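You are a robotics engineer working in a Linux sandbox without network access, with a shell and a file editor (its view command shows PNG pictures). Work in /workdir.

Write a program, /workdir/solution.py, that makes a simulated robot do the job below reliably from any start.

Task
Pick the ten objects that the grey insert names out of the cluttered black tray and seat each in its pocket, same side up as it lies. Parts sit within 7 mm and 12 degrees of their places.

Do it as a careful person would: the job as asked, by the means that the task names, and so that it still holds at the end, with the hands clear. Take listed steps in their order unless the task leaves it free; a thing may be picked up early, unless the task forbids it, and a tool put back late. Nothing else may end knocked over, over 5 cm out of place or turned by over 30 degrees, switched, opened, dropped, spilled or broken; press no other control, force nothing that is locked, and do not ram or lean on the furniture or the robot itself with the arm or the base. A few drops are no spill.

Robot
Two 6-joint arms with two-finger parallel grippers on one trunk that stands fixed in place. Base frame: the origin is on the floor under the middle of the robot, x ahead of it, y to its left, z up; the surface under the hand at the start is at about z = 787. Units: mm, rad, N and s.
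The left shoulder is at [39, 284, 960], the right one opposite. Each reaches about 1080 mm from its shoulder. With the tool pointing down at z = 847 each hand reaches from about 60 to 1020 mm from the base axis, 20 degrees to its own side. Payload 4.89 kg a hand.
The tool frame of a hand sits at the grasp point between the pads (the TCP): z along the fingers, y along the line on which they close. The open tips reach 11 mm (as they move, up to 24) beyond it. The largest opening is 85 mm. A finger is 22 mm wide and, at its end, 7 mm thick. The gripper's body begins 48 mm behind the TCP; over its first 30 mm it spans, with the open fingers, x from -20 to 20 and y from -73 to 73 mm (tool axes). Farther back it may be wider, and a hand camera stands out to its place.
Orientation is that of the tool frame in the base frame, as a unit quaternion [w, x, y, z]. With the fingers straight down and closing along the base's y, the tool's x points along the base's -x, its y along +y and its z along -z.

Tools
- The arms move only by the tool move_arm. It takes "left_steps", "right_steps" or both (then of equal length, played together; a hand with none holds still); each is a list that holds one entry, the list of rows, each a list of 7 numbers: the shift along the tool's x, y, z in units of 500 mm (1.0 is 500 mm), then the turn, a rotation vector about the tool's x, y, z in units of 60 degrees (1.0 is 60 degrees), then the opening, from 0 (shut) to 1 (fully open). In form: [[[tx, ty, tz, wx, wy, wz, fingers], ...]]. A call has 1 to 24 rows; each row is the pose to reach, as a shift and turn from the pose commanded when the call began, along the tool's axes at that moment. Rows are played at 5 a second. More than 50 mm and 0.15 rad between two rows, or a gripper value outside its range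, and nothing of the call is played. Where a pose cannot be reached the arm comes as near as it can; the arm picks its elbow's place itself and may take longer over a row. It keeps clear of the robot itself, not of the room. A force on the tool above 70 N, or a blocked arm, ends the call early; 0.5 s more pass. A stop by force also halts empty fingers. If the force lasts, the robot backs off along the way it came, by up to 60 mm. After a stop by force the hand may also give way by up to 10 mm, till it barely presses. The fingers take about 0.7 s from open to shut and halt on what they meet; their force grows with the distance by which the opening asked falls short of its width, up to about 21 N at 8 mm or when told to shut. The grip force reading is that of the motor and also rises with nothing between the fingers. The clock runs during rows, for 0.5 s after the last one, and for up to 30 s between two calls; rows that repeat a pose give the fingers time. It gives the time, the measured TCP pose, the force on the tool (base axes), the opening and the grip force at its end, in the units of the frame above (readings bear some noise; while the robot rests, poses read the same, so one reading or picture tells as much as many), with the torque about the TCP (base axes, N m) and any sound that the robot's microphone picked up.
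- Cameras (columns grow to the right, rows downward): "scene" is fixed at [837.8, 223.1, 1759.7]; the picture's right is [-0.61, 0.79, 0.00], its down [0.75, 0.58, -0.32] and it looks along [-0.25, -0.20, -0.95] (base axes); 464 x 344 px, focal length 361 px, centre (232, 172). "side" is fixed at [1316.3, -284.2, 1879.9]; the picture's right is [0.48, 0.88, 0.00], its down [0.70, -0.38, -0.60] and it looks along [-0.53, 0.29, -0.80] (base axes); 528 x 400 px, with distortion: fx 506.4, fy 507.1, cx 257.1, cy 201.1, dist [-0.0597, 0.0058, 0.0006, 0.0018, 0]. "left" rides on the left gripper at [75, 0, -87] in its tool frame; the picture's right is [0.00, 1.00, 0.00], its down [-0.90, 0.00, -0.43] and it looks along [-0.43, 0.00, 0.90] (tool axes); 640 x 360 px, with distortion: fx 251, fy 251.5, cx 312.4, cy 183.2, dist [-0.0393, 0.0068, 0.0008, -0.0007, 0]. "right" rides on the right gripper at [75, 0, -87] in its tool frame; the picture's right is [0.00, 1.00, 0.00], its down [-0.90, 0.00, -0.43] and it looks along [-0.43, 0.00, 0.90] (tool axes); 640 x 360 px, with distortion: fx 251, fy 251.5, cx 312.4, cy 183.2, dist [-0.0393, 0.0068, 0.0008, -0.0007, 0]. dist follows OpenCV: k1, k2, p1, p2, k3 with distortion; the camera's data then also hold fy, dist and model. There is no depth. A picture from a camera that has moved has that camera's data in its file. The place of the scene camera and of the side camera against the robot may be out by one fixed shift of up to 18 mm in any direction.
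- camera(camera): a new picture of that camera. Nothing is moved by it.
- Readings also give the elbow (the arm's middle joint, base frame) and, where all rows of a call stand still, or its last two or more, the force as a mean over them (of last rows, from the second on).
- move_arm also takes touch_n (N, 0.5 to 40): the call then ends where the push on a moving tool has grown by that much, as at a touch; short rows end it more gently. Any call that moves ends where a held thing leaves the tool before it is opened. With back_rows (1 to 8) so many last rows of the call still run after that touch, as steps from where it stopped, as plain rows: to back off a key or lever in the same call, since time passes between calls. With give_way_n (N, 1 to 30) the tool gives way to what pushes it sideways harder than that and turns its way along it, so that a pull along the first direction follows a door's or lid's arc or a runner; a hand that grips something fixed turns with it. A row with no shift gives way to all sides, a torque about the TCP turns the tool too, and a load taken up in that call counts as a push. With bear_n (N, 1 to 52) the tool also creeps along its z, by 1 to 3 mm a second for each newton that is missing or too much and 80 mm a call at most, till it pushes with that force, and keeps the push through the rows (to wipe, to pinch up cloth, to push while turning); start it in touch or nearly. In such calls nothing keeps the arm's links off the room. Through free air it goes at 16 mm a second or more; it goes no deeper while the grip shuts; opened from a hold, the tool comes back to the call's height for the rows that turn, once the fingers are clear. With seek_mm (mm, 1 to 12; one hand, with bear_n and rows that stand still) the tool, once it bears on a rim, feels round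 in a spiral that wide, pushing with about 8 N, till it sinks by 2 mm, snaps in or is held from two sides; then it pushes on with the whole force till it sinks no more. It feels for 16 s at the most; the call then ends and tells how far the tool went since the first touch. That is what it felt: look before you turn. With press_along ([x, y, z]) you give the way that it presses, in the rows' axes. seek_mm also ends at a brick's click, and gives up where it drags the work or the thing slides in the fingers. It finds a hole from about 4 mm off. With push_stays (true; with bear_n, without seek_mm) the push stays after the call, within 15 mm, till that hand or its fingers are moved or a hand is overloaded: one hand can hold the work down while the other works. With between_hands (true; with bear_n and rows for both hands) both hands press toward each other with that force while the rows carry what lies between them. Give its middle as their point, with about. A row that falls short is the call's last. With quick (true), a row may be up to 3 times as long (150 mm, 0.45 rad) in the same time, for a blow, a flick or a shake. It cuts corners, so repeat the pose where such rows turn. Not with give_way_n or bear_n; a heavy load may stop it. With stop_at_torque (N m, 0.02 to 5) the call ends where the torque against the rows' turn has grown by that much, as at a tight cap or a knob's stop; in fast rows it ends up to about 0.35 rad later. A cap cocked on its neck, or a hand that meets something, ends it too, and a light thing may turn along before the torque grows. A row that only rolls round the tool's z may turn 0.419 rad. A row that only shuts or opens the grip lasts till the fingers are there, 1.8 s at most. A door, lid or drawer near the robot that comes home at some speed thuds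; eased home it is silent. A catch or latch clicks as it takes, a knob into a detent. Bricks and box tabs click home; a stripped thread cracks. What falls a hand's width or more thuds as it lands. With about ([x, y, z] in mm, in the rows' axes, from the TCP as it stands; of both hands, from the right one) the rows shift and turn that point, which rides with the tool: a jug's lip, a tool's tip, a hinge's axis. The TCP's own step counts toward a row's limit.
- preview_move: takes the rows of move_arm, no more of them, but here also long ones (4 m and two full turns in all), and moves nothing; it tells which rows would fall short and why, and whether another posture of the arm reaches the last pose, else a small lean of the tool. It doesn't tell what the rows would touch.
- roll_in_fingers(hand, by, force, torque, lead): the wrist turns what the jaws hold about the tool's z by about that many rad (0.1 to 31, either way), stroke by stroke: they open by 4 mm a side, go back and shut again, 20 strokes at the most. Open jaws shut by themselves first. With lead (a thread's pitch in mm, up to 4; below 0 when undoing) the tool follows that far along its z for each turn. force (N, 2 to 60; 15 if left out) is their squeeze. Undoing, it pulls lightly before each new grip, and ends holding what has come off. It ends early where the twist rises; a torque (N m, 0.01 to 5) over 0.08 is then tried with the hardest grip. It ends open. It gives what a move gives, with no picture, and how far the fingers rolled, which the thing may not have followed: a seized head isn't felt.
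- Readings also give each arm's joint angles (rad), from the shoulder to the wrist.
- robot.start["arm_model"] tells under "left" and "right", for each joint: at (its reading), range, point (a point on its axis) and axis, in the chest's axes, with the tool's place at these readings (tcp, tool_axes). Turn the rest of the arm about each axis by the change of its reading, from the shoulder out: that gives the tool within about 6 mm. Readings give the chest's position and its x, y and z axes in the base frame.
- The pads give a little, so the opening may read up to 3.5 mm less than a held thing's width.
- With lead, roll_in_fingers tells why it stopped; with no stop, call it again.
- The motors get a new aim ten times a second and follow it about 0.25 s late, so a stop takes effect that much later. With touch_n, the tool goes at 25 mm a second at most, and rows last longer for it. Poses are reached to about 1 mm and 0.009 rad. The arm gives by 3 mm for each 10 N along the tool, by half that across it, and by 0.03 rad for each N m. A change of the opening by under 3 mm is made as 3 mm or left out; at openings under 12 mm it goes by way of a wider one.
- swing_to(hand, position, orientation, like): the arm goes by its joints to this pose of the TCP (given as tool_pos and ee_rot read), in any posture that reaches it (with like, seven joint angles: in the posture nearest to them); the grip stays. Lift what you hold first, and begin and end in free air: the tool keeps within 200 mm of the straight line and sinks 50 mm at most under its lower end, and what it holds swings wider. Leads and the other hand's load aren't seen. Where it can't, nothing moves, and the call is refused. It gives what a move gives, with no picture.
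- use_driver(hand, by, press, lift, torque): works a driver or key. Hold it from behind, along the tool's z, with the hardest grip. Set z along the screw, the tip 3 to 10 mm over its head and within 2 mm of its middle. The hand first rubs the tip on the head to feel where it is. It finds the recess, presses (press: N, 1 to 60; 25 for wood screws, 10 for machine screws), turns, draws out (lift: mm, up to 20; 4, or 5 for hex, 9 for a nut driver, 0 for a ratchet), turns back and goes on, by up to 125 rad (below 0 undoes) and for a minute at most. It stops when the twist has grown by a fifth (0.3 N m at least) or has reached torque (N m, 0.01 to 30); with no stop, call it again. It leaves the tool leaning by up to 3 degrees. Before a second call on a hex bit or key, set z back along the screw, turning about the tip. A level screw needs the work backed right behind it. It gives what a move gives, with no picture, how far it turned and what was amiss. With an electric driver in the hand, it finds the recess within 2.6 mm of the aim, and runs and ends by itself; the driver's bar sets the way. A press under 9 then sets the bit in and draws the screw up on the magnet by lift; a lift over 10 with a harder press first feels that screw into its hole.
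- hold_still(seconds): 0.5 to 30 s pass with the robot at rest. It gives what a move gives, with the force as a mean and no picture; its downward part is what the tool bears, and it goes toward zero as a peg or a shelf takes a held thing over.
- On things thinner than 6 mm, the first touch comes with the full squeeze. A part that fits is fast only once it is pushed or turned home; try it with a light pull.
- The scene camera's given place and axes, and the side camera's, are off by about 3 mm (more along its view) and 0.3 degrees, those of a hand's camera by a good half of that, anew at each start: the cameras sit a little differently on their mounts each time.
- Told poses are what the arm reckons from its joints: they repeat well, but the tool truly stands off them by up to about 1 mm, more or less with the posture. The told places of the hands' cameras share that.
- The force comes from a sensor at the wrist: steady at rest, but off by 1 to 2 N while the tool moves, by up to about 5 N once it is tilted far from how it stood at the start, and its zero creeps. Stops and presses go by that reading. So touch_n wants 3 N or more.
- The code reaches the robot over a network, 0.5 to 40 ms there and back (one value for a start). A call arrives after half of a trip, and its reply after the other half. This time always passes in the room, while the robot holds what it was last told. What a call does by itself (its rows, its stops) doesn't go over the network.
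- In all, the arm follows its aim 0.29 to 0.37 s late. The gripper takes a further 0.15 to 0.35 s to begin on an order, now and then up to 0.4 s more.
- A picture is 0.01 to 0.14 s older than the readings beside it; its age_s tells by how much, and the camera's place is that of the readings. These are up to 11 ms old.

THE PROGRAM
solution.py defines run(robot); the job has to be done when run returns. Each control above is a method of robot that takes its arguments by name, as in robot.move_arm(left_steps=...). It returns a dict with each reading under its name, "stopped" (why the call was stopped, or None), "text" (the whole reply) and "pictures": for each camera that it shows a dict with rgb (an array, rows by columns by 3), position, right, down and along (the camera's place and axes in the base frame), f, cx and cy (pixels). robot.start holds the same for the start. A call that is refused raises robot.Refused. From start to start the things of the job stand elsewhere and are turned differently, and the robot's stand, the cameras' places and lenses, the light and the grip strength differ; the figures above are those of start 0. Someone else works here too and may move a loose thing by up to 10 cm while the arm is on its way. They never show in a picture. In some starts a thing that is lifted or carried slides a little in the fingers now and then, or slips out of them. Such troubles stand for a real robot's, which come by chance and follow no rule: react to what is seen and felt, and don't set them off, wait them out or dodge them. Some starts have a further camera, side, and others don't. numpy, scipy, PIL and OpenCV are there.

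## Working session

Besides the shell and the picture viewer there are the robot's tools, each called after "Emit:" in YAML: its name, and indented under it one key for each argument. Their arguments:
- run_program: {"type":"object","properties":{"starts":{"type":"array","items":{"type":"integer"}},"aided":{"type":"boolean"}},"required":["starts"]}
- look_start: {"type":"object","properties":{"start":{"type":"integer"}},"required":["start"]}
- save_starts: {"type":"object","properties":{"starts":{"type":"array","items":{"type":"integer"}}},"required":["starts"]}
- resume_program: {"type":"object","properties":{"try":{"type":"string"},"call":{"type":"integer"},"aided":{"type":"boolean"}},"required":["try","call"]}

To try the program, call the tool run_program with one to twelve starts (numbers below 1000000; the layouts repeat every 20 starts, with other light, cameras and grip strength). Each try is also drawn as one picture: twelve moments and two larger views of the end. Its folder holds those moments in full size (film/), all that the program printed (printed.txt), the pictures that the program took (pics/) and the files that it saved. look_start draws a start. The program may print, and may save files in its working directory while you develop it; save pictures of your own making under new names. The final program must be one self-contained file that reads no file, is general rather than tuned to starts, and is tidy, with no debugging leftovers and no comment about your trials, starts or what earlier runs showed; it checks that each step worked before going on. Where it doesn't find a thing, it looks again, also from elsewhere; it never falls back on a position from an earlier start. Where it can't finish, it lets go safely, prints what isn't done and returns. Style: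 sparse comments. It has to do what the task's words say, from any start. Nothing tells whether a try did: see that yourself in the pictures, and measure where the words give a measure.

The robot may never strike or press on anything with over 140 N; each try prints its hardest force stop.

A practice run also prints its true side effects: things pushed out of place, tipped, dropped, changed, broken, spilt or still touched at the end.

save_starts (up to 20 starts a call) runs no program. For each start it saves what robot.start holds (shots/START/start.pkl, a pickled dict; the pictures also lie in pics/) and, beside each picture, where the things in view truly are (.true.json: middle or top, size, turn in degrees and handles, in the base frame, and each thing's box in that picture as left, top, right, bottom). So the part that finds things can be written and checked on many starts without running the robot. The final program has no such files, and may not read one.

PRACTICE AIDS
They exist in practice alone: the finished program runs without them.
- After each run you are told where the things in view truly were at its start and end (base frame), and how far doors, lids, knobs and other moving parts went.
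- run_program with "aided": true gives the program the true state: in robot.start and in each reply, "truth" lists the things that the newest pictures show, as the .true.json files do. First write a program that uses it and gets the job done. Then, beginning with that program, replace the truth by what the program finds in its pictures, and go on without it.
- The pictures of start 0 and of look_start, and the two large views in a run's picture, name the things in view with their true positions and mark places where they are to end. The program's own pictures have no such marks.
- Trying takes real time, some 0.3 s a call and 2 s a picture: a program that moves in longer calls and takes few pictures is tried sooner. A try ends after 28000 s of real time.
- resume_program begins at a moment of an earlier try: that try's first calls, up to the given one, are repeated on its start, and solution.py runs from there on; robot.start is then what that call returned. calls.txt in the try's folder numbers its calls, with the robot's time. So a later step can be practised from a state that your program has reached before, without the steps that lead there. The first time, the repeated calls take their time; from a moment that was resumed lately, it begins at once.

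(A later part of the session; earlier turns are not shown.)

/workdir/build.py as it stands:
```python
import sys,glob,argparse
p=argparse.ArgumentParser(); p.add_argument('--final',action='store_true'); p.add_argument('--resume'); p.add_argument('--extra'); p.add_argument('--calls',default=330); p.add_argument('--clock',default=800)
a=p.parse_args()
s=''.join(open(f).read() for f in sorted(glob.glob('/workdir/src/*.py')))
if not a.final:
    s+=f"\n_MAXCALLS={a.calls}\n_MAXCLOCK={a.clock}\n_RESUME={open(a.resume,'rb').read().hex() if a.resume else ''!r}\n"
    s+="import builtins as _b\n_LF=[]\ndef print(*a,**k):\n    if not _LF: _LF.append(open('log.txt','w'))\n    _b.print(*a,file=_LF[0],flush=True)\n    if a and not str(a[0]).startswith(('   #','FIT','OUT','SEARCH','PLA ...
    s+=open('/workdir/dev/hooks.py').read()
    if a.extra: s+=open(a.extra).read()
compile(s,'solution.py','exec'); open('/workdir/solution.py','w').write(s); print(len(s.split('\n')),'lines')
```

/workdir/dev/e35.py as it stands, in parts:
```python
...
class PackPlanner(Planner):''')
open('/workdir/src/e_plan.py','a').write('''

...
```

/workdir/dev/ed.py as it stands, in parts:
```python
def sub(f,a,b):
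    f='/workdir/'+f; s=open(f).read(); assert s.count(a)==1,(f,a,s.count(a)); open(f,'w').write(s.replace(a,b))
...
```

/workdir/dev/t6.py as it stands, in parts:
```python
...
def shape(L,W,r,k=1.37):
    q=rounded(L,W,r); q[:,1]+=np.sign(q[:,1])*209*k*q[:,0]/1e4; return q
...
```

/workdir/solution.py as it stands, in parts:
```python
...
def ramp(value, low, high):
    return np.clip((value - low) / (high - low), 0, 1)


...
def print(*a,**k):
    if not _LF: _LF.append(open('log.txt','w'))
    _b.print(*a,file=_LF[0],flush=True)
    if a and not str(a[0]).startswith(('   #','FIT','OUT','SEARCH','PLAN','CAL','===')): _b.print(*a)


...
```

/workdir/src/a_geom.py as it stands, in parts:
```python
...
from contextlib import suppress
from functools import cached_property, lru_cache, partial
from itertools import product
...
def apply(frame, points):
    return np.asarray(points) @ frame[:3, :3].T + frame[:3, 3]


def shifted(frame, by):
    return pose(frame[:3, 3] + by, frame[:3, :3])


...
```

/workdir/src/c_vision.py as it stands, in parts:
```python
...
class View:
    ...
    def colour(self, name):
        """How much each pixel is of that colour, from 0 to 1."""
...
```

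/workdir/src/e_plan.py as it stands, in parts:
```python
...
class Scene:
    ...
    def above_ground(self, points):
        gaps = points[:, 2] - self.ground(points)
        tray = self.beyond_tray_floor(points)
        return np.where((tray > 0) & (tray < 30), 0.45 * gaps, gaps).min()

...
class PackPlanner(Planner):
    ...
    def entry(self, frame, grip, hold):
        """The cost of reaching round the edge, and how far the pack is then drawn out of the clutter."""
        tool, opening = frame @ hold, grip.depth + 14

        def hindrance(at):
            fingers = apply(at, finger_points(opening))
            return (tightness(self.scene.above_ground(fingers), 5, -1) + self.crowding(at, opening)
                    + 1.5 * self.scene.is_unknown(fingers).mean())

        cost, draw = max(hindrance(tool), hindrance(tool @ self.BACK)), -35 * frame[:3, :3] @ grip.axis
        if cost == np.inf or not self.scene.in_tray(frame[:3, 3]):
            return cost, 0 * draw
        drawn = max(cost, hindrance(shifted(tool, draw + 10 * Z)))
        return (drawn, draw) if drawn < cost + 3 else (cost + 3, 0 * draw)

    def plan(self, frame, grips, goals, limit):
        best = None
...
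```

```bash
cd /workdir && cat src/c_vision.py; for s in 101 102 110; do echo == $s; grep -n "PLAN hook" runs/021_start$s/log.txt | cut -c1-200; done
```

```text
# ---------------------------------------------------------------- seeing

# Hue, its spread, and the least saturation.
HUES = {"purple": (264, 12, 0.3), "green": (135, 22, 0.3), "yellow": (54, 13, 0.22), "blue": (229, 9, 0.35),
        "orange": (10, 6, 0.5), "red": (2, 8, 0.4), "crimson": (356, 6, 0.45), "brown": (13, 9, 0.3),
        "plum": (305, 42, 0.1)}


class View:
    """One picture and the pose of its camera."""

    def __init__(self, picture, camera=None):
        self.rgb = picture["rgb"].astype(np.float32)
        self.size = self.rgb.shape[:2]
        self.camera = self.told_pose(picture) if camera is None else camera
        self.focal = np.array([picture["f"], picture.get("fy", picture["f"])])
        self.centre = np.array([picture["cx"], picture["cy"]])
        self.distortion = picture.get("dist", np.zeros(5))
        self.blocked = np.zeros(self.size, np.uint8)
        self.maps = {}

    @staticmethod
    def told_pose(picture):
        axes = np.array([picture["right"], picture["down"], picture["along"]]).T
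        return pose(picture["position"], Rotation.from_matrix(axes).as_matrix())

    @property
    def eye(self):
        return self.camera[:3, 3]

    def distort(self, x, y):
        k1, k2, p1, p2, k3 = self.distortion
        r2 = np.minimum(x * x + y * y, 4)
        gain = 1 + r2 * (k1 + r2 * (k2 + r2 * k3))
        return np.stack([x * gain + 2 * p1 * x * y + p2 * (r2 + 2 * x * x),
                         y * gain + 2 * p2 * x * y + p1 * (r2 + 2 * y * y)], -1)

    def project(self, points):
        local = (points - self.eye) @ self.camera[:3, :3]
        depth = np.maximum(local[..., 2], 0.1 * np.linalg.norm(local, axis=-1))
        return self.distort(local[..., 0] / depth, local[..., 1] / depth) * self.focal + self.centre

    def cast(self, pixel, z):
        """The point at that height which the pixel shows."""
        told = ray = (pixel - self.centre) / self.focal
        for _ in range(5):
            ray = ray + told - self.distort(*ray)
        ray = self.camera[:3, :3] @ (*ray, 1)
        return self.eye + ray * (z - self.eye[2]) / min(ray[2], -0.1)

    def block(self, solids, margin):
        mask = np.zeros(self.size, np.uint8)
        for points in solids:
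            fill_hull(mask, self.project(points))
        self.blocked |= grow(mask, margin)

    def silhouette(self, shape, frame, colour=None):
        return shape.draw(lambda points: self.project(apply(frame, points)), self.size, colour)

    def covered(self, things):
        key = tuple((shape, frame.tobytes()) for shape, frame in things)
        if key not in self.maps:
            mask = np.zeros(self.size, np.uint8)
            for shape, frame in things:
                mask |= self.silhouette(shape, frame)
            self.maps[key] = grow(mask, 1)
        return self.maps[key] | self.blocked

    @cached_property
    def smooth(self):
        return cv2.GaussianBlur(self.rgb, (0, 0), 0.7)

    @cached_property
    def tones(self):
        """The picture with its shadows opened up."""
        return 255 * (self.smooth / 255 + 0.02) ** 0.55

    @cached_property
    def hsv(self):
        rgb = self.smooth
        high, low = rgb.max(2), rgb.min(2)
        greys = rgb[(high > 50) & (high < 240) & (high - low < 0.25 * high)]
        cast = np.median(greys / greys.mean(1, keepdims=True), 0) if len(greys) > 2000 else np.ones(3)
        cast = 1 + (cast - 1) * ramp(high, 255, 240)[..., None]
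        return cv2.split(cv2.cvtColor((rgb / cast).astype(np.float32), cv2.COLOR_RGB2HSV))

    def colour(self, name):
        """How much each pixel is of that colour, from 0 to 1."""
        if name not in self.maps:
            hue, saturation, value = self.hsv
            if name in HUES:
                middle, spread, least = HUES[name]
                least = np.maximum(least * (1 - 0.55 * ramp(value, 170, 235)), 0.1)
                share = (ramp(np.abs((hue - middle + 180) % 360 - 180), 1.7 * spread, spread)
                         * ramp(saturation, 0.6 * least, least)
                         * ramp(saturation * value * (1.6 if name == "plum" else 1), 5, 11))
                if name == "brown":
                    share *= 1 - ramp(saturation, 0.72, 0.82) * ramp(value, 90, 130)
            elif name == "black":
                share = ramp(value, 130, 70)
            elif name == "pale":
                level = np.minimum(self.smooth.mean(2), 255).astype(np.uint8)
                around = np.maximum(cv2.medianBlur(level, 81), ndimage.grey_opening(level, 41))
                share = self.colour("grey") * ramp(level - 1.0 * around, 0.12 * (262.0 - around), 0.4 * (262.0 - around))
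            else:
                dim, bright = {"grey": (50, 100), "white": (25, 70), "clear": (256, 257)}[name]
                share = ramp(saturation, 0.3, 0.18) * ramp(value, dim, bright)
            self.maps[name] = share.astype(np.float32)
        return self.maps[name]


def grow(mask, pixels):
    return cv2.dilate(mask, cv2.getStructuringElement(cv2.MORPH_ELLIPSE, (2 * pixels + 1,) * 2))


Matches = namedtuple("Matches", "point normal target weight length")


def match_edges(view, contour, frame, reach, covered, ground):
    """For each edge point in sight, the likeliest picture edge within reach pixels across it."""
    edges, out, rim = contour
    pixels = view.project(apply(frame, edges.point))
    free = sample(covered, pixels, cv2.INTER_NEAREST, outside=1) == 0 if len(pixels) else np.zeros(0, bool)
    free &= apply(frame, edges.point)[:, 2] > ground
    if not free.any():
        return None
    edges, out, rim, pixels = subset(edges, free), out[free], rim[free], pixels[free]
    tangent = view.project(apply(frame, edges.point + edges.along)) - pixels
    normal = unit(tangent[:, ::-1] * (1, -1))
    normal *= np.sign(((view.project(apply(frame, edges.point + out)) - pixels) * normal).sum(1))[:, None]
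    steps = np.arange(-reach - 2, reach + 2.1, 0.5)
    lines = pixels[:, None] + steps[None, :, None] * normal[:, None]
    profile = sample(view.tones, lines)
    own = np.zeros(lines.shape[:2], np.float32)
    for colour in set(edges.colour):
        own[edges.colour == colour] = sample(view.colour(colour), lines[edges.colour == colour])

    change = profile[:, 4:-2] - profile[:, 2:-4]
    strength = np.linalg.norm(change, axis=2)
    before, here, after = strength[:, :-2], strength[:, 1:-1], strength[:, 2:]
    hued = np.isin(edges.colour, list(HUES))
    beyond = np.where(rim[:, None], 1 - 0.75 * own[:, 8:], own[:, 8:])
    score = own[:, :-8] * np.where(hued[:, None], beyond, 1) * ramp(here, 2, 6) * here / (here + 10)
    score *= (here >= before) & (here > after)
    score *= (edges.colour != "black")[:, None] | (change[:, 1:-1].sum(2) > 0)
    hidden = sample(covered, lines, cv2.INTER_NEAREST, outside=1)
    score *= (hidden[:, :-8] == 0) & (hidden[:, 8:] == 0)
    best = (score * np.exp(-(steps[4:-4] / reach) ** 2)).argmax(1)
    before, here, after, score = (column[np.arange(len(best)), best] for column in (before, here, after, score))
    offset = steps[4:-4][best] + np.clip(0.25 * (after - before) / (2 * here - before - after + 1e-6), -0.3, 0.3)
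    unlit = np.maximum(edges.face_a @ frame[2, :3], edges.face_b @ frame[2, :3]) < 0.4
    length = np.linalg.norm(tangent, axis=1) * edges.length * np.select([~hued & unlit, hued & ~rim], [0.3, 0.5], 1)
    return Matches(edges.point, normal, pixels + offset[:, None] * normal, ramp(score, 0.05, 0.5), length)


def agreement(view, matches, frame):
    """How well each model edge is borne out by a picture edge that runs along it."""
    error = ((matches.target - view.project(apply(frame, matches.point))) * matches.normal).sum(1)
    across, along = (
        np.linalg.norm(sample(view.tones, matches.target + way) - sample(view.tones, matches.target - way), axis=1)
        for way in (matches.normal, matches.normal[:, ::-1] * (1, -1)))
    return ramp(matches.weight, 0, 0.5) * ramp(np.abs(error), 2.5, 1.5) * ramp(along / (across + 1), 0.6, 0.3)


# How far a pose may stray from its guess: mm along and degrees about the axes of a pivot.
STANDING, LOOSE = (30, 30, 0.05, 0.03, 0.03, 30), (30, 30, 8, 10, 10, 30)
Fit = namedtuple("Fit", "frame support")


def align(model, views, guess, pivot, slack, reach=8, others=(), ground=0.0):
    """Move a model from the guess until its edges above the ground lie on the pictures' edges."""
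    covers = [view.covered(others) for view in views]
    stiffness = 1 / np.r_[slack[:3], np.radians(slack[3:])] ** 2
    state, frame = np.zeros(6), guess
    for width in [w for w in (24, 14, 8, 4, 2) if w <= reach]:
        contours = [model.contour(view, frame) for view in views]
        for _ in range(2):
            found = [(view, match_edges(view, contour, frame, width, cover, ground))
                     for view, contour, cover in zip(views, contours, covers)]
            found = [(view, matches) for view, matches in found if matches]
            for scale in (0.7 * width, 0.4 * width, 0.25 * width + 0.2):
                hessian, pull = np.diag(stiffness), -stiffness * state
                for view, matches in found:
                    points = apply(frame, matches.point)
                    pixels = view.project(points)
                    error = ((matches.target - pixels) * matches.normal).sum(1)
                    slope = np.stack([((view.project(points + axis) - pixels) * matches.normal).sum(1)
                                      for axis in pivot[:3, :3].T], 1)
                    rows = np.c_[slope, np.cross(apply(inverse(pivot), points) - state[:3], slope)]
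                    weight = matches.weight * matches.length / 4 / (1 + (error / scale) ** 2) ** 2
                    hessian = hessian + rows.T @ (rows * weight[:, None])
                    pull = pull + rows.T @ (weight * error)
                state = state + np.linalg.solve(hessian, pull)
                frame = pivot @ pose(state[:3], spin(state[3:])) @ inverse(pivot) @ guess
    agreeing = sum(agreement(view, matches, frame) @ matches.length for view, matches in found)
    return Fit(frame, agreeing / max(sum(matches.length.sum() for _, matches in found), 1))


def fit_shape(shape, views, guess, slack=STANDING, reach=8, others=(), pivot=None, ground=0.0):
    """Align a shape; its support also counts how much of it is in sight and has the right colours."""
    pivot = pose(apply(guess, shape.middle)) if pivot is None else pivot
    fit = align(shape, views, guess, pivot, slack, reach, others, ground)
    colours = shape.paints
    coloured, area, in_sight = np.zeros(len(colours)), np.ones(len(colours)), 0.0
    for view in views:
        covered = view.covered(others)
        masks = [view.silhouette(shape, fit.frame, colour) for colour in colours]
        for index, colour in enumerate(colours):
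            inside = (masks[index] > 0) & (sum(masks) == 1) & (covered == 0)
            coloured[index] += view.colour(colour)[inside].sum()
            area[index] += inside.sum()
        hidden = sample(covered, view.project(apply(fit.frame, shape.skin)), cv2.INTER_NEAREST, outside=1)
        in_sight = max(in_sight, 1 - hidden.mean())
    return fit._replace(support=fit.support * ramp((coloured / area).min(), 0.3, 0.75) * ramp(in_sight, 0.15, 0.35))


UNTOLD = 0.42
REDS = {"orange", "red", "crimson", "brown"}


def evidence(view, shape, things, marks):
    """How much each pixel speaks for each colour of the shape.

    Things may hide the shape; they and flat marks may share its colour."""
    layers = []
    for colour in shape.paints:
        share = view.colour(colour)
        if colour == "white":
            share = view.colour("pale") if len(shape.paints) == 1 else share * (0.47 + 0.25 * view.colour("pale"))
        alike = REDS if colour in REDS else REDS | {"purple"} if colour == "plum" else {colour}
        rivals = [thing for thing in things + marks * (colour != "white") if alike & set(thing[0].colours)]
        share = np.where(view.covered(rivals), np.minimum(share, UNTOLD + 0.1), share)
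        layers.append(np.maximum(share, UNTOLD * view.covered(things)))
    return np.array(layers, np.float32)


def blobs(views, evidences, shape, space, free):
    """Where in a grid of points the views agree on a lump of the shape's colour and size, likeliest first."""
    rows = space.reshape(len(space), -1, 3)
    votes = np.mean([sample(layers[-1], view.project(rows), outside=UNTOLD)
                     for view, layers in zip(views, evidences)], 0)
    hull = np.maximum(votes.reshape(free.shape) ** 3 - UNTOLD ** 3, 0) * free
    size = shape.radius / (space[1, 0, 0, 0] - space[0, 0, 0, 0])
    lumps = ndimage.gaussian_filter(hull, 0.3 * size, mode="constant")
    lumps -= 0.8 * ndimage.uniform_filter(lumps, (round(3 * size), round(3 * size), 1))
    peaks = (lumps == ndimage.maximum_filter(lumps, round(1.5 * size))) & (lumps > 0.01)
    return space[peaks][np.argsort(-lumps[peaks])]


def propose(views, evidences, shape, point, attitudes):
    """Poses near a point, best first, by how well their coarse silhouettes fill the evidence."""
    half, play = 10, 7
    side = 2 * half + 1
    shifts = np.array([shift for shift in product(range(-play, play + 1), repeat=3) if np.linalg.norm(shift) < play])
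    cells = np.arange(-half - play, half + play + 1)
    coat, paint = shape.coat
    coat = (coat - shape.middle).T.astype(np.float32)
    heights = attitudes[:, 2] @ coat
    # Of a white thing only the lit top stands out.
    shaded = heights < heights.max(1, keepdims=True) - (12 if shape.colours == ["white"] else np.inf)
    scores = 0
    for view, layers in zip(views, evidences):
        axes = swing(Z, view.eye - point)
        blur = 0.35 * shape.grain * view.focal[0] / np.linalg.norm(view.eye - point)
        pixels = view.project(point + shape.grain * plane_grid(cells, cells, 0) @ axes.T)
        row, column = np.rint(shifts @ axes[:, :2] + play).astype(int).T
        spots = np.rint((axes.T @ attitudes / shape.grain).astype(np.float32) @ coat + half).astype(np.int16)
        far_first = np.argsort(spots[:, 2], 1, kind="stable")
        spots = np.take_along_axis((spots[:, 0] * side + spots[:, 1]) * ~shaded, far_first, 1)
        stencils = np.full((len(attitudes), side * side), -1, np.int8)
        np.put_along_axis(stencils, spots, paint[far_first], 1)
        stencils[:, 0] = -1
        for index, layer in enumerate(layers):
            patch = sample(cv2.GaussianBlur(layer, (0, 0), blur), pixels, outside=UNTOLD) - 0.48
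            windows = np.lib.stride_tricks.sliding_window_view(patch, (side, side))
            scores = scores + (windows.reshape(*windows.shape[:2], -1) @ np.float32(stencils.T == index))[row, column]
    for index in np.argsort(-scores.max(0))[:600]:
        attitude = attitudes[index]
        yield pose(point + shape.grain * shifts[scores[:, index].argmax()] - attitude @ shape.middle, attitude)


MAP_CELL = 6.0
MAP_X, MAP_Y = np.arange(50, 1450, MAP_CELL), np.arange(-950, 950, MAP_CELL)


def mosaic(views, layers, z):
    """The mean of the views' layers on a level plane; 0 where none sees it."""
    total = count = 0
    for view in views:
        pixels = view.project(plane_grid(MAP_X, MAP_Y, z))
        free = (sample(view.blocked, pixels, cv2.INTER_NEAREST, outside=1) == 0)[..., None]
        total = total + np.stack([sample(layer, pixels) for layer in layers(view)], -1) * free
        count = count + free
    return (total / np.maximum(count, 1)).astype(np.float32)


def search_plane(chart, patches, z, headings):
    """The pose at which a flat pattern of (outline, layer weights) best matches a mosaic."""
    half, results = 62, []
    for heading in headings:
        pattern = np.zeros((2 * half + 1, 2 * half + 1, chart.shape[2]), np.float32)
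        for outline, weights in patches:
            cells = outline @ turn(Z, heading)[:2, :2].T / MAP_CELL + half
            cv2.fillPoly(pattern, [np.round(cells[:, ::-1] * 16).astype(np.int32)], weights, shift=4)
        _, score, _, (column, row) = cv2.minMaxLoc(cv2.matchTemplate(chart, pattern, cv2.TM_CCORR))
        results.append((score, pose((MAP_X[row + half], MAP_Y[column + half], z), turn(Z, heading))))
    return max(results, key=lambda result: result[0])[1]


def find_insert(views):
    def layers(view):
        reds = np.max([view.colour(colour) for colour in ("orange", "crimson", "brown")], 0)
        return view.colour("grey") - 0.5, view.colour("yellow"), reds, view.colour("blue")

    weights = {"yellow": (0, 4, 0, 0), "blue": (0, 0, 0, 4), "white": (1, 0, 0, 0), "green": (0,) * 4,
               "purple": (0,) * 4}
    patches = [(rectangle(430, 330), (-2, 0, 0, 0)), (INSERT_EDGE, (1, -1, -1, -1))]
    patches += [(pocket.outline + pocket.centre, weights.get(pocket.colour, (0, 0, 4, 0)))
                for pocket in POCKETS.values()]
    guess = search_plane(mosaic(views, layers, INSERT_Z), patches, INSERT_Z, range(0, 360, 5))
    return align(INSERT, views, guess, guess, STANDING)


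def find_tray(views):
    def layers(view):
        return [np.log(np.clip(view.hsv[2], 12, 70) / 35)]

    patches = [(rounded(535, 460, 54), (1,)), (TRAY_EDGE, (-1,)), (rectangle(430, 355), (0.1,))]
    guess = search_plane(mosaic(views, layers, RIM_Z), patches, RIM_Z, range(-90, 90, 3))
    fits = [align(TRAY, views, guess @ pose(rotation=turn(Z, heading)), guess, STANDING) for heading in (0, 180)]
    return max(fits, key=lambda fit: fit.support)
== 101
196:PLAN hook pack cost 1.1 left grip[-57.5   1.5  35.1] tilt 45 yaw 61 op 36 side [-30.5  17.2  -0. ] goal [880.  360.1 806.5   0.1  -0.1   0.2]
213:PLAN hook pack cost 3.1 left grip[  1.5 -47.5  35.1] tilt 42 yaw -28 op 33 side [-12.9 -32.4   3.2] goal [880.  360.1 806.5   0.1  -0.1   0.2]
231:PLAN hook pack cost 5.0 right grip[52.5  1.5 35.1] tilt 45 yaw 4 op 29 side [  2.3 -34.9   0. ] goal [477.1  -1.4 787.    0.    0.  -60. ]
247:PLAN hook pack cost 1.4 left grip[-57.5   1.5  35.1] tilt 45 yaw 23 op 36 side [-0.  0.  0.] goal [880.  360.1 806.5   0.1  -0.1   0.2]
== 102
199:PLAN hook pack cost 1.1 left grip[-57.5   1.5  35.1] tilt 45 yaw 61 op 36 side [-30.7  16.9  -0. ] goal [929.9 359.6 806.2  -0.    0.    0.1]
217:PLAN hook pack cost 3.4 right grip[  1.5 -47.5  35.1] tilt 43 yaw -21 op 33 side [ -8.7 -33.8   2.5] goal [502.5   1.5 787.    0.    0.    0. ]
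233:PLAN hook pack cost 0.7 left grip[-57.5   1.5  35.1] tilt 45 yaw -88 op 36 side [-0. -0.  0.] goal [929.9 359.6 806.2  -0.    0.    0.1]
254:PLAN hook pack cost 2.5 right grip[-57.5   1.5  35.1] tilt 45 yaw 57 op 36 side [-0.  0. -0.] goal [502.9   0.  787.    0.    0.  -30. ]
271:PLAN hook pack cost 1.0 left grip[-57.5   1.5  35.1] tilt 45 yaw 60 op 36 side [-0.  0.  0.] goal [929.9 359.6 806.2  -0.    0.    0.1]
== 110
183:PLAN hook pack cost 0.9 right grip[-57.5   1.5  35.1] tilt 45 yaw 61 op 36 side [-30.6  17.   -0. ] goal [780.  260.4 806.5   0.   -0.1   0.1]
201:PLAN hook pack cost 1.9 right grip[  1.5 -47.5  35.1] tilt 42 yaw -22 op 33 side [ -9.4 -33.6   2.9] goal [780.  260.4 806.5   0.   -0.1   0.1]
218:PLAN hook pack cost 2.0 right grip[  1.5 -47.5  35.1] tilt 45 yaw 29 op 33 side [ 16.9 -30.6   0. ] goal [780.  260.4 806.5   0.   -0.1   0.1]
```

```bash
cd /workdir && sed -n 196,247p runs/021_start101/log.txt | cut -c1-220; sed -n 199,222p runs/021_start110/log.txt | cut -c1-220
```

```text
PLAN hook pack cost 1.1 left grip[-57.5   1.5  35.1] tilt 45 yaw 61 op 36 side [-30.5  17.2  -0. ] goal [880.  360.1 806.5   0.1  -0.1   0.2]
   #123 268s l travel<approach n20 [803.0, -181.3, 934.8] w36.4 g0.0 F[-2.3, -1.5, 3.5] 
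FIT approach hook pack v[124] s0.76 at [ 840.  -206.8  821. ] [  0.   -0.  -29.3] d[ 0.9 -1.   0.  -0.  -0.   0.1] TRUE [840.0, -206.0, 821.0] yaw -119.0 tilt 0 z [803.0, 838.0]
   #125 273s l feel<pinch n22 [801.9, -181.9, 849.1] w36.4 g0.0 F[-2.0, -1.6, 3.4] 
   #126 275s l set_opening<pinch n3 [802.7, -182.3, 856.6] w15.3 g31.5 F[-0.4, -2.0, 12.0] 
   #127 277s l transfer_pack<seat n7 [773.3, -165.6, 866.5] w10.9 g31.7 F[1.0, -3.4, 10.1] 
   #128 279s l transfer_pack<seat n7 [774.0, -165.8, 984.2] w0.7 g24.5 F[-2.1, -2.3, 2.1] 
   #129 282s l hover<deliver_pack n9 [696.9, 100.4, 1006.7] w25.8 g0.0 F[-2.3, -3.2, 1.8]  heard: thud
   #130 283s l hover<deliver_pack n2 [696.8, 100.2, 1066.9] w25.8 g0.1 F[-2.8, -2.6, 2.2] 
   #131 284s l set_opening<put_back n3 [696.6, 100.1, 1067.1] w0.0 g25.8 F[-2.5, -2.5, 2.2] 
hook pack: DROP 4/18
   #132 289s l travel<look n21 [728.8, 158.6, 1013.0] w85.3 g0.1 F[0.4, 1.1, 1.9] 
   #134 292s l travel<look n8 [702.9, 29.5, 1012.5] w85.3 g0.1 F[0.6, -0.5, -0.4] 
SEARCH hook pack v[133, 135] s0.84 [669.3  -5.5 811.3  -3.1  14.8 -22.2] 0.6s TRUE [671.0, -6.0, 830.0] yaw -112.0 tilt 16 z [795.0, 865.0]
   #136 294s l travel<look n5 [675.9, -48.8, 961.6] w85.3 g0.0 F[0.9, -0.9, -0.9] 
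   #138 296s l travel<look n8 [709.6, 40.0, 959.2] w85.3 g0.1 F[0.4, 0.9, 1.7] 
SEARCH hook pack v[133, 135, 137, 139] s0.82 [669.1  -5.3 811.6  -2.5  14.8 -22.3] 0.3s TRUE [671.0, -6.0, 830.0] yaw -112.0 tilt 16 z [795.0, 865.0]
PLAN hook pack cost 3.1 left grip[  1.5 -47.5  35.1] tilt 42 yaw -28 op 33 side [-12.9 -32.4   3.2] goal [880.  360.1 806.5   0.1  -0.1   0.2]
   #140 300s l travel<approach n16 [667.0, -44.6, 934.6] w32.6 g0.0 F[1.2, -2.3, -1.8] 
FIT approach hook pack v[141] s0.75 at [670.7  -6.2 829.8] [ -2.5  14.8 -22.5] d[-0.2 -0.3  0.   0.  -0.  -0.2] TRUE [671.0, -6.0, 830.0] yaw -112.0 tilt 16 z [795.0, 865.0]
   #142 305s l feel<pinch n19 [667.4, -44.8, 861.5] w32.6 g0.0 F[1.7, -1.8, -1.7] 
   #143 307s l set_opening<pinch n3 [667.9, -44.8, 866.2] w12.9 g32.3 F[2.4, 0.5, 8.8] 
   #144 309s l transfer_pack<seat n7 [655.5, -76.4, 879.5] w6.1 g30.4 F[4.3, 0.4, 6.8] 
   #145 311s l transfer_pack<seat n7 [655.4, -75.3, 985.5] w0.7 g24.3 F[1.6, -1.9, -2.6] 
   #146 313s l hover<deliver_pack n5 [732.8, 59.9, 1004.2] w25.8 g0.1 F[1.6, -2.4, -1.5] 
   #147 314s l hover<deliver_pack n2 [732.9, 59.5, 1064.4] w25.8 g0.0 F[1.4, -1.4, -2.3] 
   #148 315s l set_opening<put_back n3 [732.7, 59.7, 1063.9] w0.0 g25.7 F[1.9, -2.4, -2.8] 
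hook pack: DROP 0/13
   #149 319s l travel<look n14 [764.3, 117.3, 1014.6] w85.3 g0.0 F[0.7, 1.6, 1.2] 
   #151 321s l travel<look n8 [710.2, 5.5, 1015.9] w85.3 g0.0 F[-0.1, -0.2, -0.9] 
SEARCH hook pack v[150, 152] s0.87 [659.7 -54.4 803.   -0.   -0.  -86.3] 0.6s TRUE [658.0, -52.0, 821.0] yaw -176.0 tilt 0 z [803.0, 838.0]
   #153 323s l travel<look n5 [662.3, -94.0, 958.0] w85.3 g0.1 F[-0.4, -0.1, -0.8] 
   #155 326s l travel<look n8 [695.2, -6.6, 960.6] w85.3 g0.1 F[-0.4, 1.0, 1.7] 
SEARCH hook pack v[150, 152, 154, 156] s0.86 [659.3 -54.5 803.   -0.   -0.  -86.3] 0.3s TRUE [658.0, -52.0, 821.0] yaw -176.0 tilt 0 z [803.0, 838.0]
   #157 330s l travel<look n7 [498.4, -23.6, 1018.4] w85.3 g0.0 F[1.8, 0.5, -0.1] 
PLAN hook pack cost 5.0 right grip[52.5  1.5 35.1] tilt 45 yaw 4 op 29 side [  2.3 -34.9   0. ] goal [477.1  -1.4 787.    0.    0.  -60. ]
   #159 336s l park<use n16 [398.9, 539.8, 1121.5] w85.3 g0.0 F[0.2, 0.4, 0.5] 
   #160 340s r travel<approach n17 [663.4, -104.4, 934.9] w28.9 g0.1 F[-1.1, 1.6, -2.5] 
FIT approach hook pack v[161] s0.81 at [656.4 -52.5 821. ] [  0.    0.  -86.5] d[-1.3 -0.4  0.   0.   0.  -0.2] TRUE [658.0, -52.0, 821.0] yaw -176.0 tilt 0 z [803.0, 838.0]
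   #162 345s r feel<pinch n23 [662.3, -105.7, 852.5] w28.9 g0.0 F[-0.9, 1.4, -2.4] 
   #163 347s r set_opening<pinch n3 [662.9, -105.4, 855.2] w10.5 g31.8 F[-0.2, 2.0, 3.8] 
   #164 349s r transfer_pack<seat n7 [665.3, -140.0, 865.5] w7.1 g31.2 F[1.3, 4.5, 1.8] 
   #165 351s r transfer_pack<seat n7 [664.3, -138.8, 984.0] w0.7 g24.8 F[-0.7, 1.7, -3.5] 
   #166 354s r hover<deliver_pack n12 [489.5, -21.5, 927.4] w0.7 g24.0 F[-1.1, 1.3, -4.2] 
   #168 357s r feel<deliver_pack n13 [489.8, -21.4, 867.6] w0.7 g24.1 F[-1.5, 1.9, -3.7] 
   #169 359s r set_opening<transfer_pack n3 [489.8, -21.4, 867.6] w28.9 g0.1 F[-1.6, 1.8, -3.4] 
   #170 361s r feel<transfer_pack n8 [501.6, -42.9, 836.8] w28.9 g0.0 F[-1.2, 1.7, -3.1] 
   #171 363s r transfer_pack<seat n5 [517.1, -70.7, 868.2] w28.9 g0.1 F[-1.6, 2.0, -3.8] 
   #172 364s r travel<look n3 [516.4, -70.5, 935.1] w28.9 g0.1 F[-1.2, 1.5, -4.2] 
   #173 368s r travel<look n14 [508.7, 15.8, 938.2] w85.3 g0.0 F[0.8, -0.3, 0.3] 
FIT check hook pack v[174] s1.00 at [480.8   6.8 804.5] [  0.    0.4 -67.5] d[ 8.3  4.5 -0.5  0.2  0.4 -7.5] TRUE [482.0, 7.0, 805.0] yaw -157.0 tilt 0 z [787.0, 823.0]
PLAN hook pack cost 1.4 left grip[-57.5   1.5  35.1] tilt 45 yaw 23 op 36 side [-0.  0.  0.] goal [880.  360.1 806.5   0.1  -0.1   0.2]
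   #126 280s r travel<look n10 [608.2, -11.3, 958.9] w85.1 g0.1 F[-0.7, 1.0, -0.1] 
SEARCH hook pack v[121, 123, 125, 127] s0.85 [568.6 -76.2 812.3  -2.7  15.6 -16.2] 0.3s TRUE [571.0, -77.0, 830.0] yaw -106.0 tilt 16 z [795.0, 864.0]
PLAN hook pack cost 1.9 right grip[  1.5 -47.5  35.1] tilt 42 yaw -22 op 33 side [ -9.4 -33.6   2.9] goal [780.  260.4 806.5   0.   -0.1   0.1]
   #128 285s r travel<approach n16 [572.5, -116.6, 935.1] w33.1 g0.1 F[1.4, 1.4, -0.4] 
FIT approach hook pack v[129] s0.80 at [570.3 -78.4 830.4] [ -2.7  15.6 -16.2] d[-0.5 -1.6  0.   0.  -0.   0.1] TRUE [571.0, -77.0, 830.0] yaw -106.0 tilt 16 z [795.0, 864.0]
   #130 290s r feel<pinch n20 [570.8, -117.2, 861.2] w33.1 g0.0 F[1.3, 1.0, 0.0] 
   #131 291s r set_opening<pinch n3 [572.4, -118.6, 863.9] w14.5 g25.9 F[4.0, -2.5, 5.4] 
   #132 293s r transfer_pack<seat n7 [563.2, -149.7, 876.7] w8.1 g26.0 F[4.7, 3.0, 3.7] 
   #133 295s r transfer_pack<seat n7 [561.4, -151.3, 989.2] w0.7 g18.4 F[0.9, 1.4, -0.8] 
   #134 298s r hover<deliver_pack n8 [681.7, 36.9, 959.1] w26.0 g0.1 F[1.1, 0.8, 0.0] 
   #135 299s r hover<deliver_pack n2 [681.4, 36.2, 1019.3] w26.0 g0.0 F[1.6, 1.3, -0.6] 
   #136 301s r set_opening<put_back n3 [681.4, 36.1, 1019.0] w0.0 g21.1 F[1.3, 1.1, -0.7] 
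hook pack: DROP 3/14
   #137 304s r travel<look n13 [661.1, 86.4, 1017.3] w84.9 g0.0 F[0.1, -0.1, -0.1] 
   #139 306s r travel<look n7 [711.4, -17.9, 1016.1] w84.9 g0.1 F[1.2, 1.2, -0.4] 
SEARCH hook pack v[138, 140] s0.75 [ 615.1 -129.4  803.    -0.     0.    28.9] 5.2s TRUE [614.0, -132.0, 821.0] yaw -61.0 tilt 0 z [803.0, 838.0]
   #141 313s r travel<look n7 [651.9, -179.8, 958.0] w84.9 g0.0 F[1.1, 0.8, -0.1] 
   #143 316s r travel<look n10 [651.8, -68.2, 959.3] w84.9 g0.1 F[-0.6, 0.9, -0.1] 
SEARCH hook pack v[138, 140, 142, 144] s0.77 [ 615.1 -129.5  803.    -0.    -0.    28.9] 5.1s TRUE [614.0, -132.0, 821.0] yaw -61.0 tilt 0 z [803.0, 838.0]
PLAN hook pack cost 2.0 right grip[  1.5 -47.5  35.1] tilt 45 yaw 29 op 33 side [ 16.9 -30.6   0. ] goal [780.  260.4 806.5   0.   -0.1   0.1]
   #145 325s r travel<approach n16 [636.3, -164.8, 935.1] w33.1 g0.1 F[1.3, 2.3, -0.3] 
FIT approach hook pack v[146] s0.81 at [ 613.9 -132.5  821. ] [-0.  -0.  28.7] d[ 0.2 -0.5  0.   0.   0.  -0.2] TRUE [614.0, -132.0, 821.0] yaw -61.0 tilt 0 z [803.0, 838.0]
   #147 330s r feel<pinch n22 [636.3, -165.4, 851.0] w33.1 g0.0 F[1.7, 1.9, 0.2] 
   #148 332s r set_opening<pinch n3 [636.4, -164.8, 853.5] w14.0 g25.6 F[0.1, 3.1, 6.3] 
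```

```bash
cd /workdir/dev && cat ed.py && cat > /tmp/e1.py <<'EOF'
import sys; sys.path.insert(0,'/workdir/dev')
s=open('/workdir/src/e_plan.py').read()
old="""        drawn = max(cost, hindrance(shifted(tool, draw + 10 * Z)))
        return (drawn, draw) if drawn < cost + 3 else (cost + 3, 0 * draw)
"""
new="""        drawn = max(cost, hindrance(shifted(tool, draw + 10 * Z)))
        off_the_wall = self.scene.above_ground(apply(shifted(frame, draw + 10 * Z), self.shape.skin)) > 1
        return (drawn, draw) if off_the_wall and drawn < cost + 3 else (cost + 3, 0 * draw)
"""
assert s.count(old)==1
open('/workdir/src/e_plan.py','w').write(s.replace(old,new))
s=open('/workdir/src/a_geom.py').read()
open('/workdir/src/a_geom.py','w').write(s.replace("cached_property, lru_cache, partial","cached_property, lru_cache"))
EOF
python /tmp/e1.py; cd /workdir; grep -n "partial" src/*.py; python build.py --final; awk 'length>120{print FILENAME": "FNR": "length}' solution.py; python -m pyflakes solution.py 2>&1 | head; python - <<'EOF'
import ast,re
s=open('/workdir/solution.py').read()
t=ast.parse(s)
names=set()
for n in ast.walk(t):
    if isinstance(n,(ast.FunctionDef,ast.ClassDef)): names.add(n.name)
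for n in t.body:
    if isinstance(n,ast.Assign):
        for x in ast.walk(n):
            if isinstance(x,ast.Name) and isinstance(x.ctx,ast.Store) and x.id.isupper(): names.add(x.id)
for n in sorted(names):
    c=len(re.findall(r'\b'+n+r'\b',s))
    if c<2: print('unused',n)
EOF
```

```text
def sub(f,a,b):
    f='/workdir/'+f; s=open(f).read(); assert s.count(a)==1,(f,a,s.count(a)); open(f,'w').write(s.replace(a,b))
def between(f,a,b,new):
    f='/workdir/'+f; s=open(f).read(); i=s.index(a); j=s.index(b,i) if b else len(s); open(f,'w').write(s[:i]+new+s[j:])
1954 lines
solution.py: 568: 121
python3.13: No module named pyflakes
```

```bash
cd /workdir/dev && python - <<'EOF'
from ed import *
sub('src/c_vision.py','''                around = np.maximum(cv2.medianBlur(level, 81), ndimage.grey_opening(level, 41))
                share = self.colour("grey") * ramp(level - 1.0 * around, 0.12 * (262.0 - around), 0.4 * (262.0 - around))
''','''                around = np.maximum(cv2.medianBlur(level, 81), ndimage.grey_opening(level, 41)).astype(float)
                share = self.colour("grey") * ramp((level - around) / (262 - around), 0.12, 0.4)
''')
EOF
cd /workdir; python build.py --final; awk 'length>120{print FILENAME": "FNR": "length}' solution.py; cat dev/p1.py | head -40; cd dev; timeout 500 python p1.py 2>&1 | grep -i "pack" | cut -c1-200 | head -30
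```

```text
1954 lines
from lib import *
class R: start={}
def mk(s):
    T=truth(s); T3=truth(3); job=Job(R); sc=job.scene; c=np.array(T['kit insert']['centre'][:2]+[819.]); sc.insert=pose(c); sc.tray=pose(c+[29.5,-380.7,43],turn(Z,-.5))
    sc.parts={n:shifted(tpose(n,T3[N[n]]),c-[690,170,819]) for n in SHAPES}
    job.eyes.bare_spot=job.eyes.table_spot
    return job
def show(job,n):
    sc=job.scene
    for k in range(4):
        t=time.time(); F=sc.parts[n]
        try: p=job.plan(n)
        except Setback as e: print(n,e,round(time.time()-t,1)); break
        tl=F@p.hold; l,h=p.arm.lean_and_heading(tl); l2,h2=p.arm.lean_and_heading(p.goal@p.hold); st=sc.beyond_insert(p.goal[:3,3])>0
        print(f'{n:11s} {p.cost:.1f} {p.arm.side:5s} grip{[g is p.grip for g in all_grips(n)+BLISTER_GRIPS].index(True)} tilt {np.degrees(np.linalg.norm(l)):.0f}>{np.degrees(np.linalg.norm(l2)):.0f} yaw {np.degrees(h):.0f}>{np.degrees(h2):.0f} op {p.opening} side {p.sidestep[:2].round()} gnd {sc.above_ground(apply(tl,finger_points(p.opening))):.1f} {time.time()-t:.1f}s',f'STAGE up {p.goal[2,:3].round(1)}' if st else '')
        sc.parts[n]=p.goal
        if not st: break
    sc.parts[n]=sc.place(n)
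if __name__=='__main__':
  for s in map(int,sys.argv[1:]):
    job=mk(s); print('--',s,job.scene.insert[:2,3])
    for n in ORDER: show(job,n)
```

```bash
cd /workdir/dev; timeout 550 python p1.py 0 1 2 3 4 5 7 8 9 10 11 12 2>&1 | grep -i "pack\|^--" | cut -c1-200 | head -40; cd ..; python build.py --final
```

```text
-- 0 [790. 320.]
hook pack   2.6 left  grip0 tilt 45>45 yaw 61>90 op 36 side [-31.  17.] gnd 12.5 0.2s 
-- 1 [840. 270.]
hook pack   2.6 left  grip0 tilt 45>45 yaw 61>90 op 36 side [-31.  17.] gnd 12.5 0.2s 
-- 2 [890. 270.]
hook pack   2.6 left  grip0 tilt 45>45 yaw 61>90 op 36 side [-31.  17.] gnd 12.5 0.1s 
-- 3 [690. 170.]
hook pack   2.4 right grip0 tilt 45>45 yaw 61>90 op 36 side [-31.  17.] gnd 12.5 0.1s 
-- 4 [840. 170.]
hook pack   2.7 left  grip0 tilt 45>45 yaw -119>-90 op 36 side [-31.  17.] gnd 12.5 0.1s 
-- 5 [897. 367.]
hook pack   2.6 left  grip0 tilt 45>45 yaw 61>90 op 36 side [-31.  17.] gnd 12.5 0.1s 
-- 7 [790. 170.]
hook pack   2.6 left  grip0 tilt 45>45 yaw -119>-90 op 36 side [-31.  17.] gnd 12.5 0.1s 
-- 8 [840. 370.]
hook pack   2.6 left  grip0 tilt 45>45 yaw 61>90 op 36 side [-31.  17.] gnd 12.5 0.1s 
-- 9 [790. 270.]
hook pack   2.6 left  grip0 tilt 45>45 yaw 61>90 op 36 side [-31.  17.] gnd 12.5 0.1s 
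-- 10 [740. 170.]
hook pack   2.4 right grip0 tilt 45>45 yaw 61>90 op 36 side [-31.  17.] gnd 12.5 0.1s 
-- 11 [840. 320.]
hook pack   2.6 left  grip0 tilt 45>45 yaw 61>90 op 36 side [-31.  17.] gnd 12.5 0.1s 
-- 12 [740. 320.]
hook pack   2.6 left  grip0 tilt 45>45 yaw 61>90 op 36 side [-31.  17.] gnd 12.5 0.1s 
1954 lines
```

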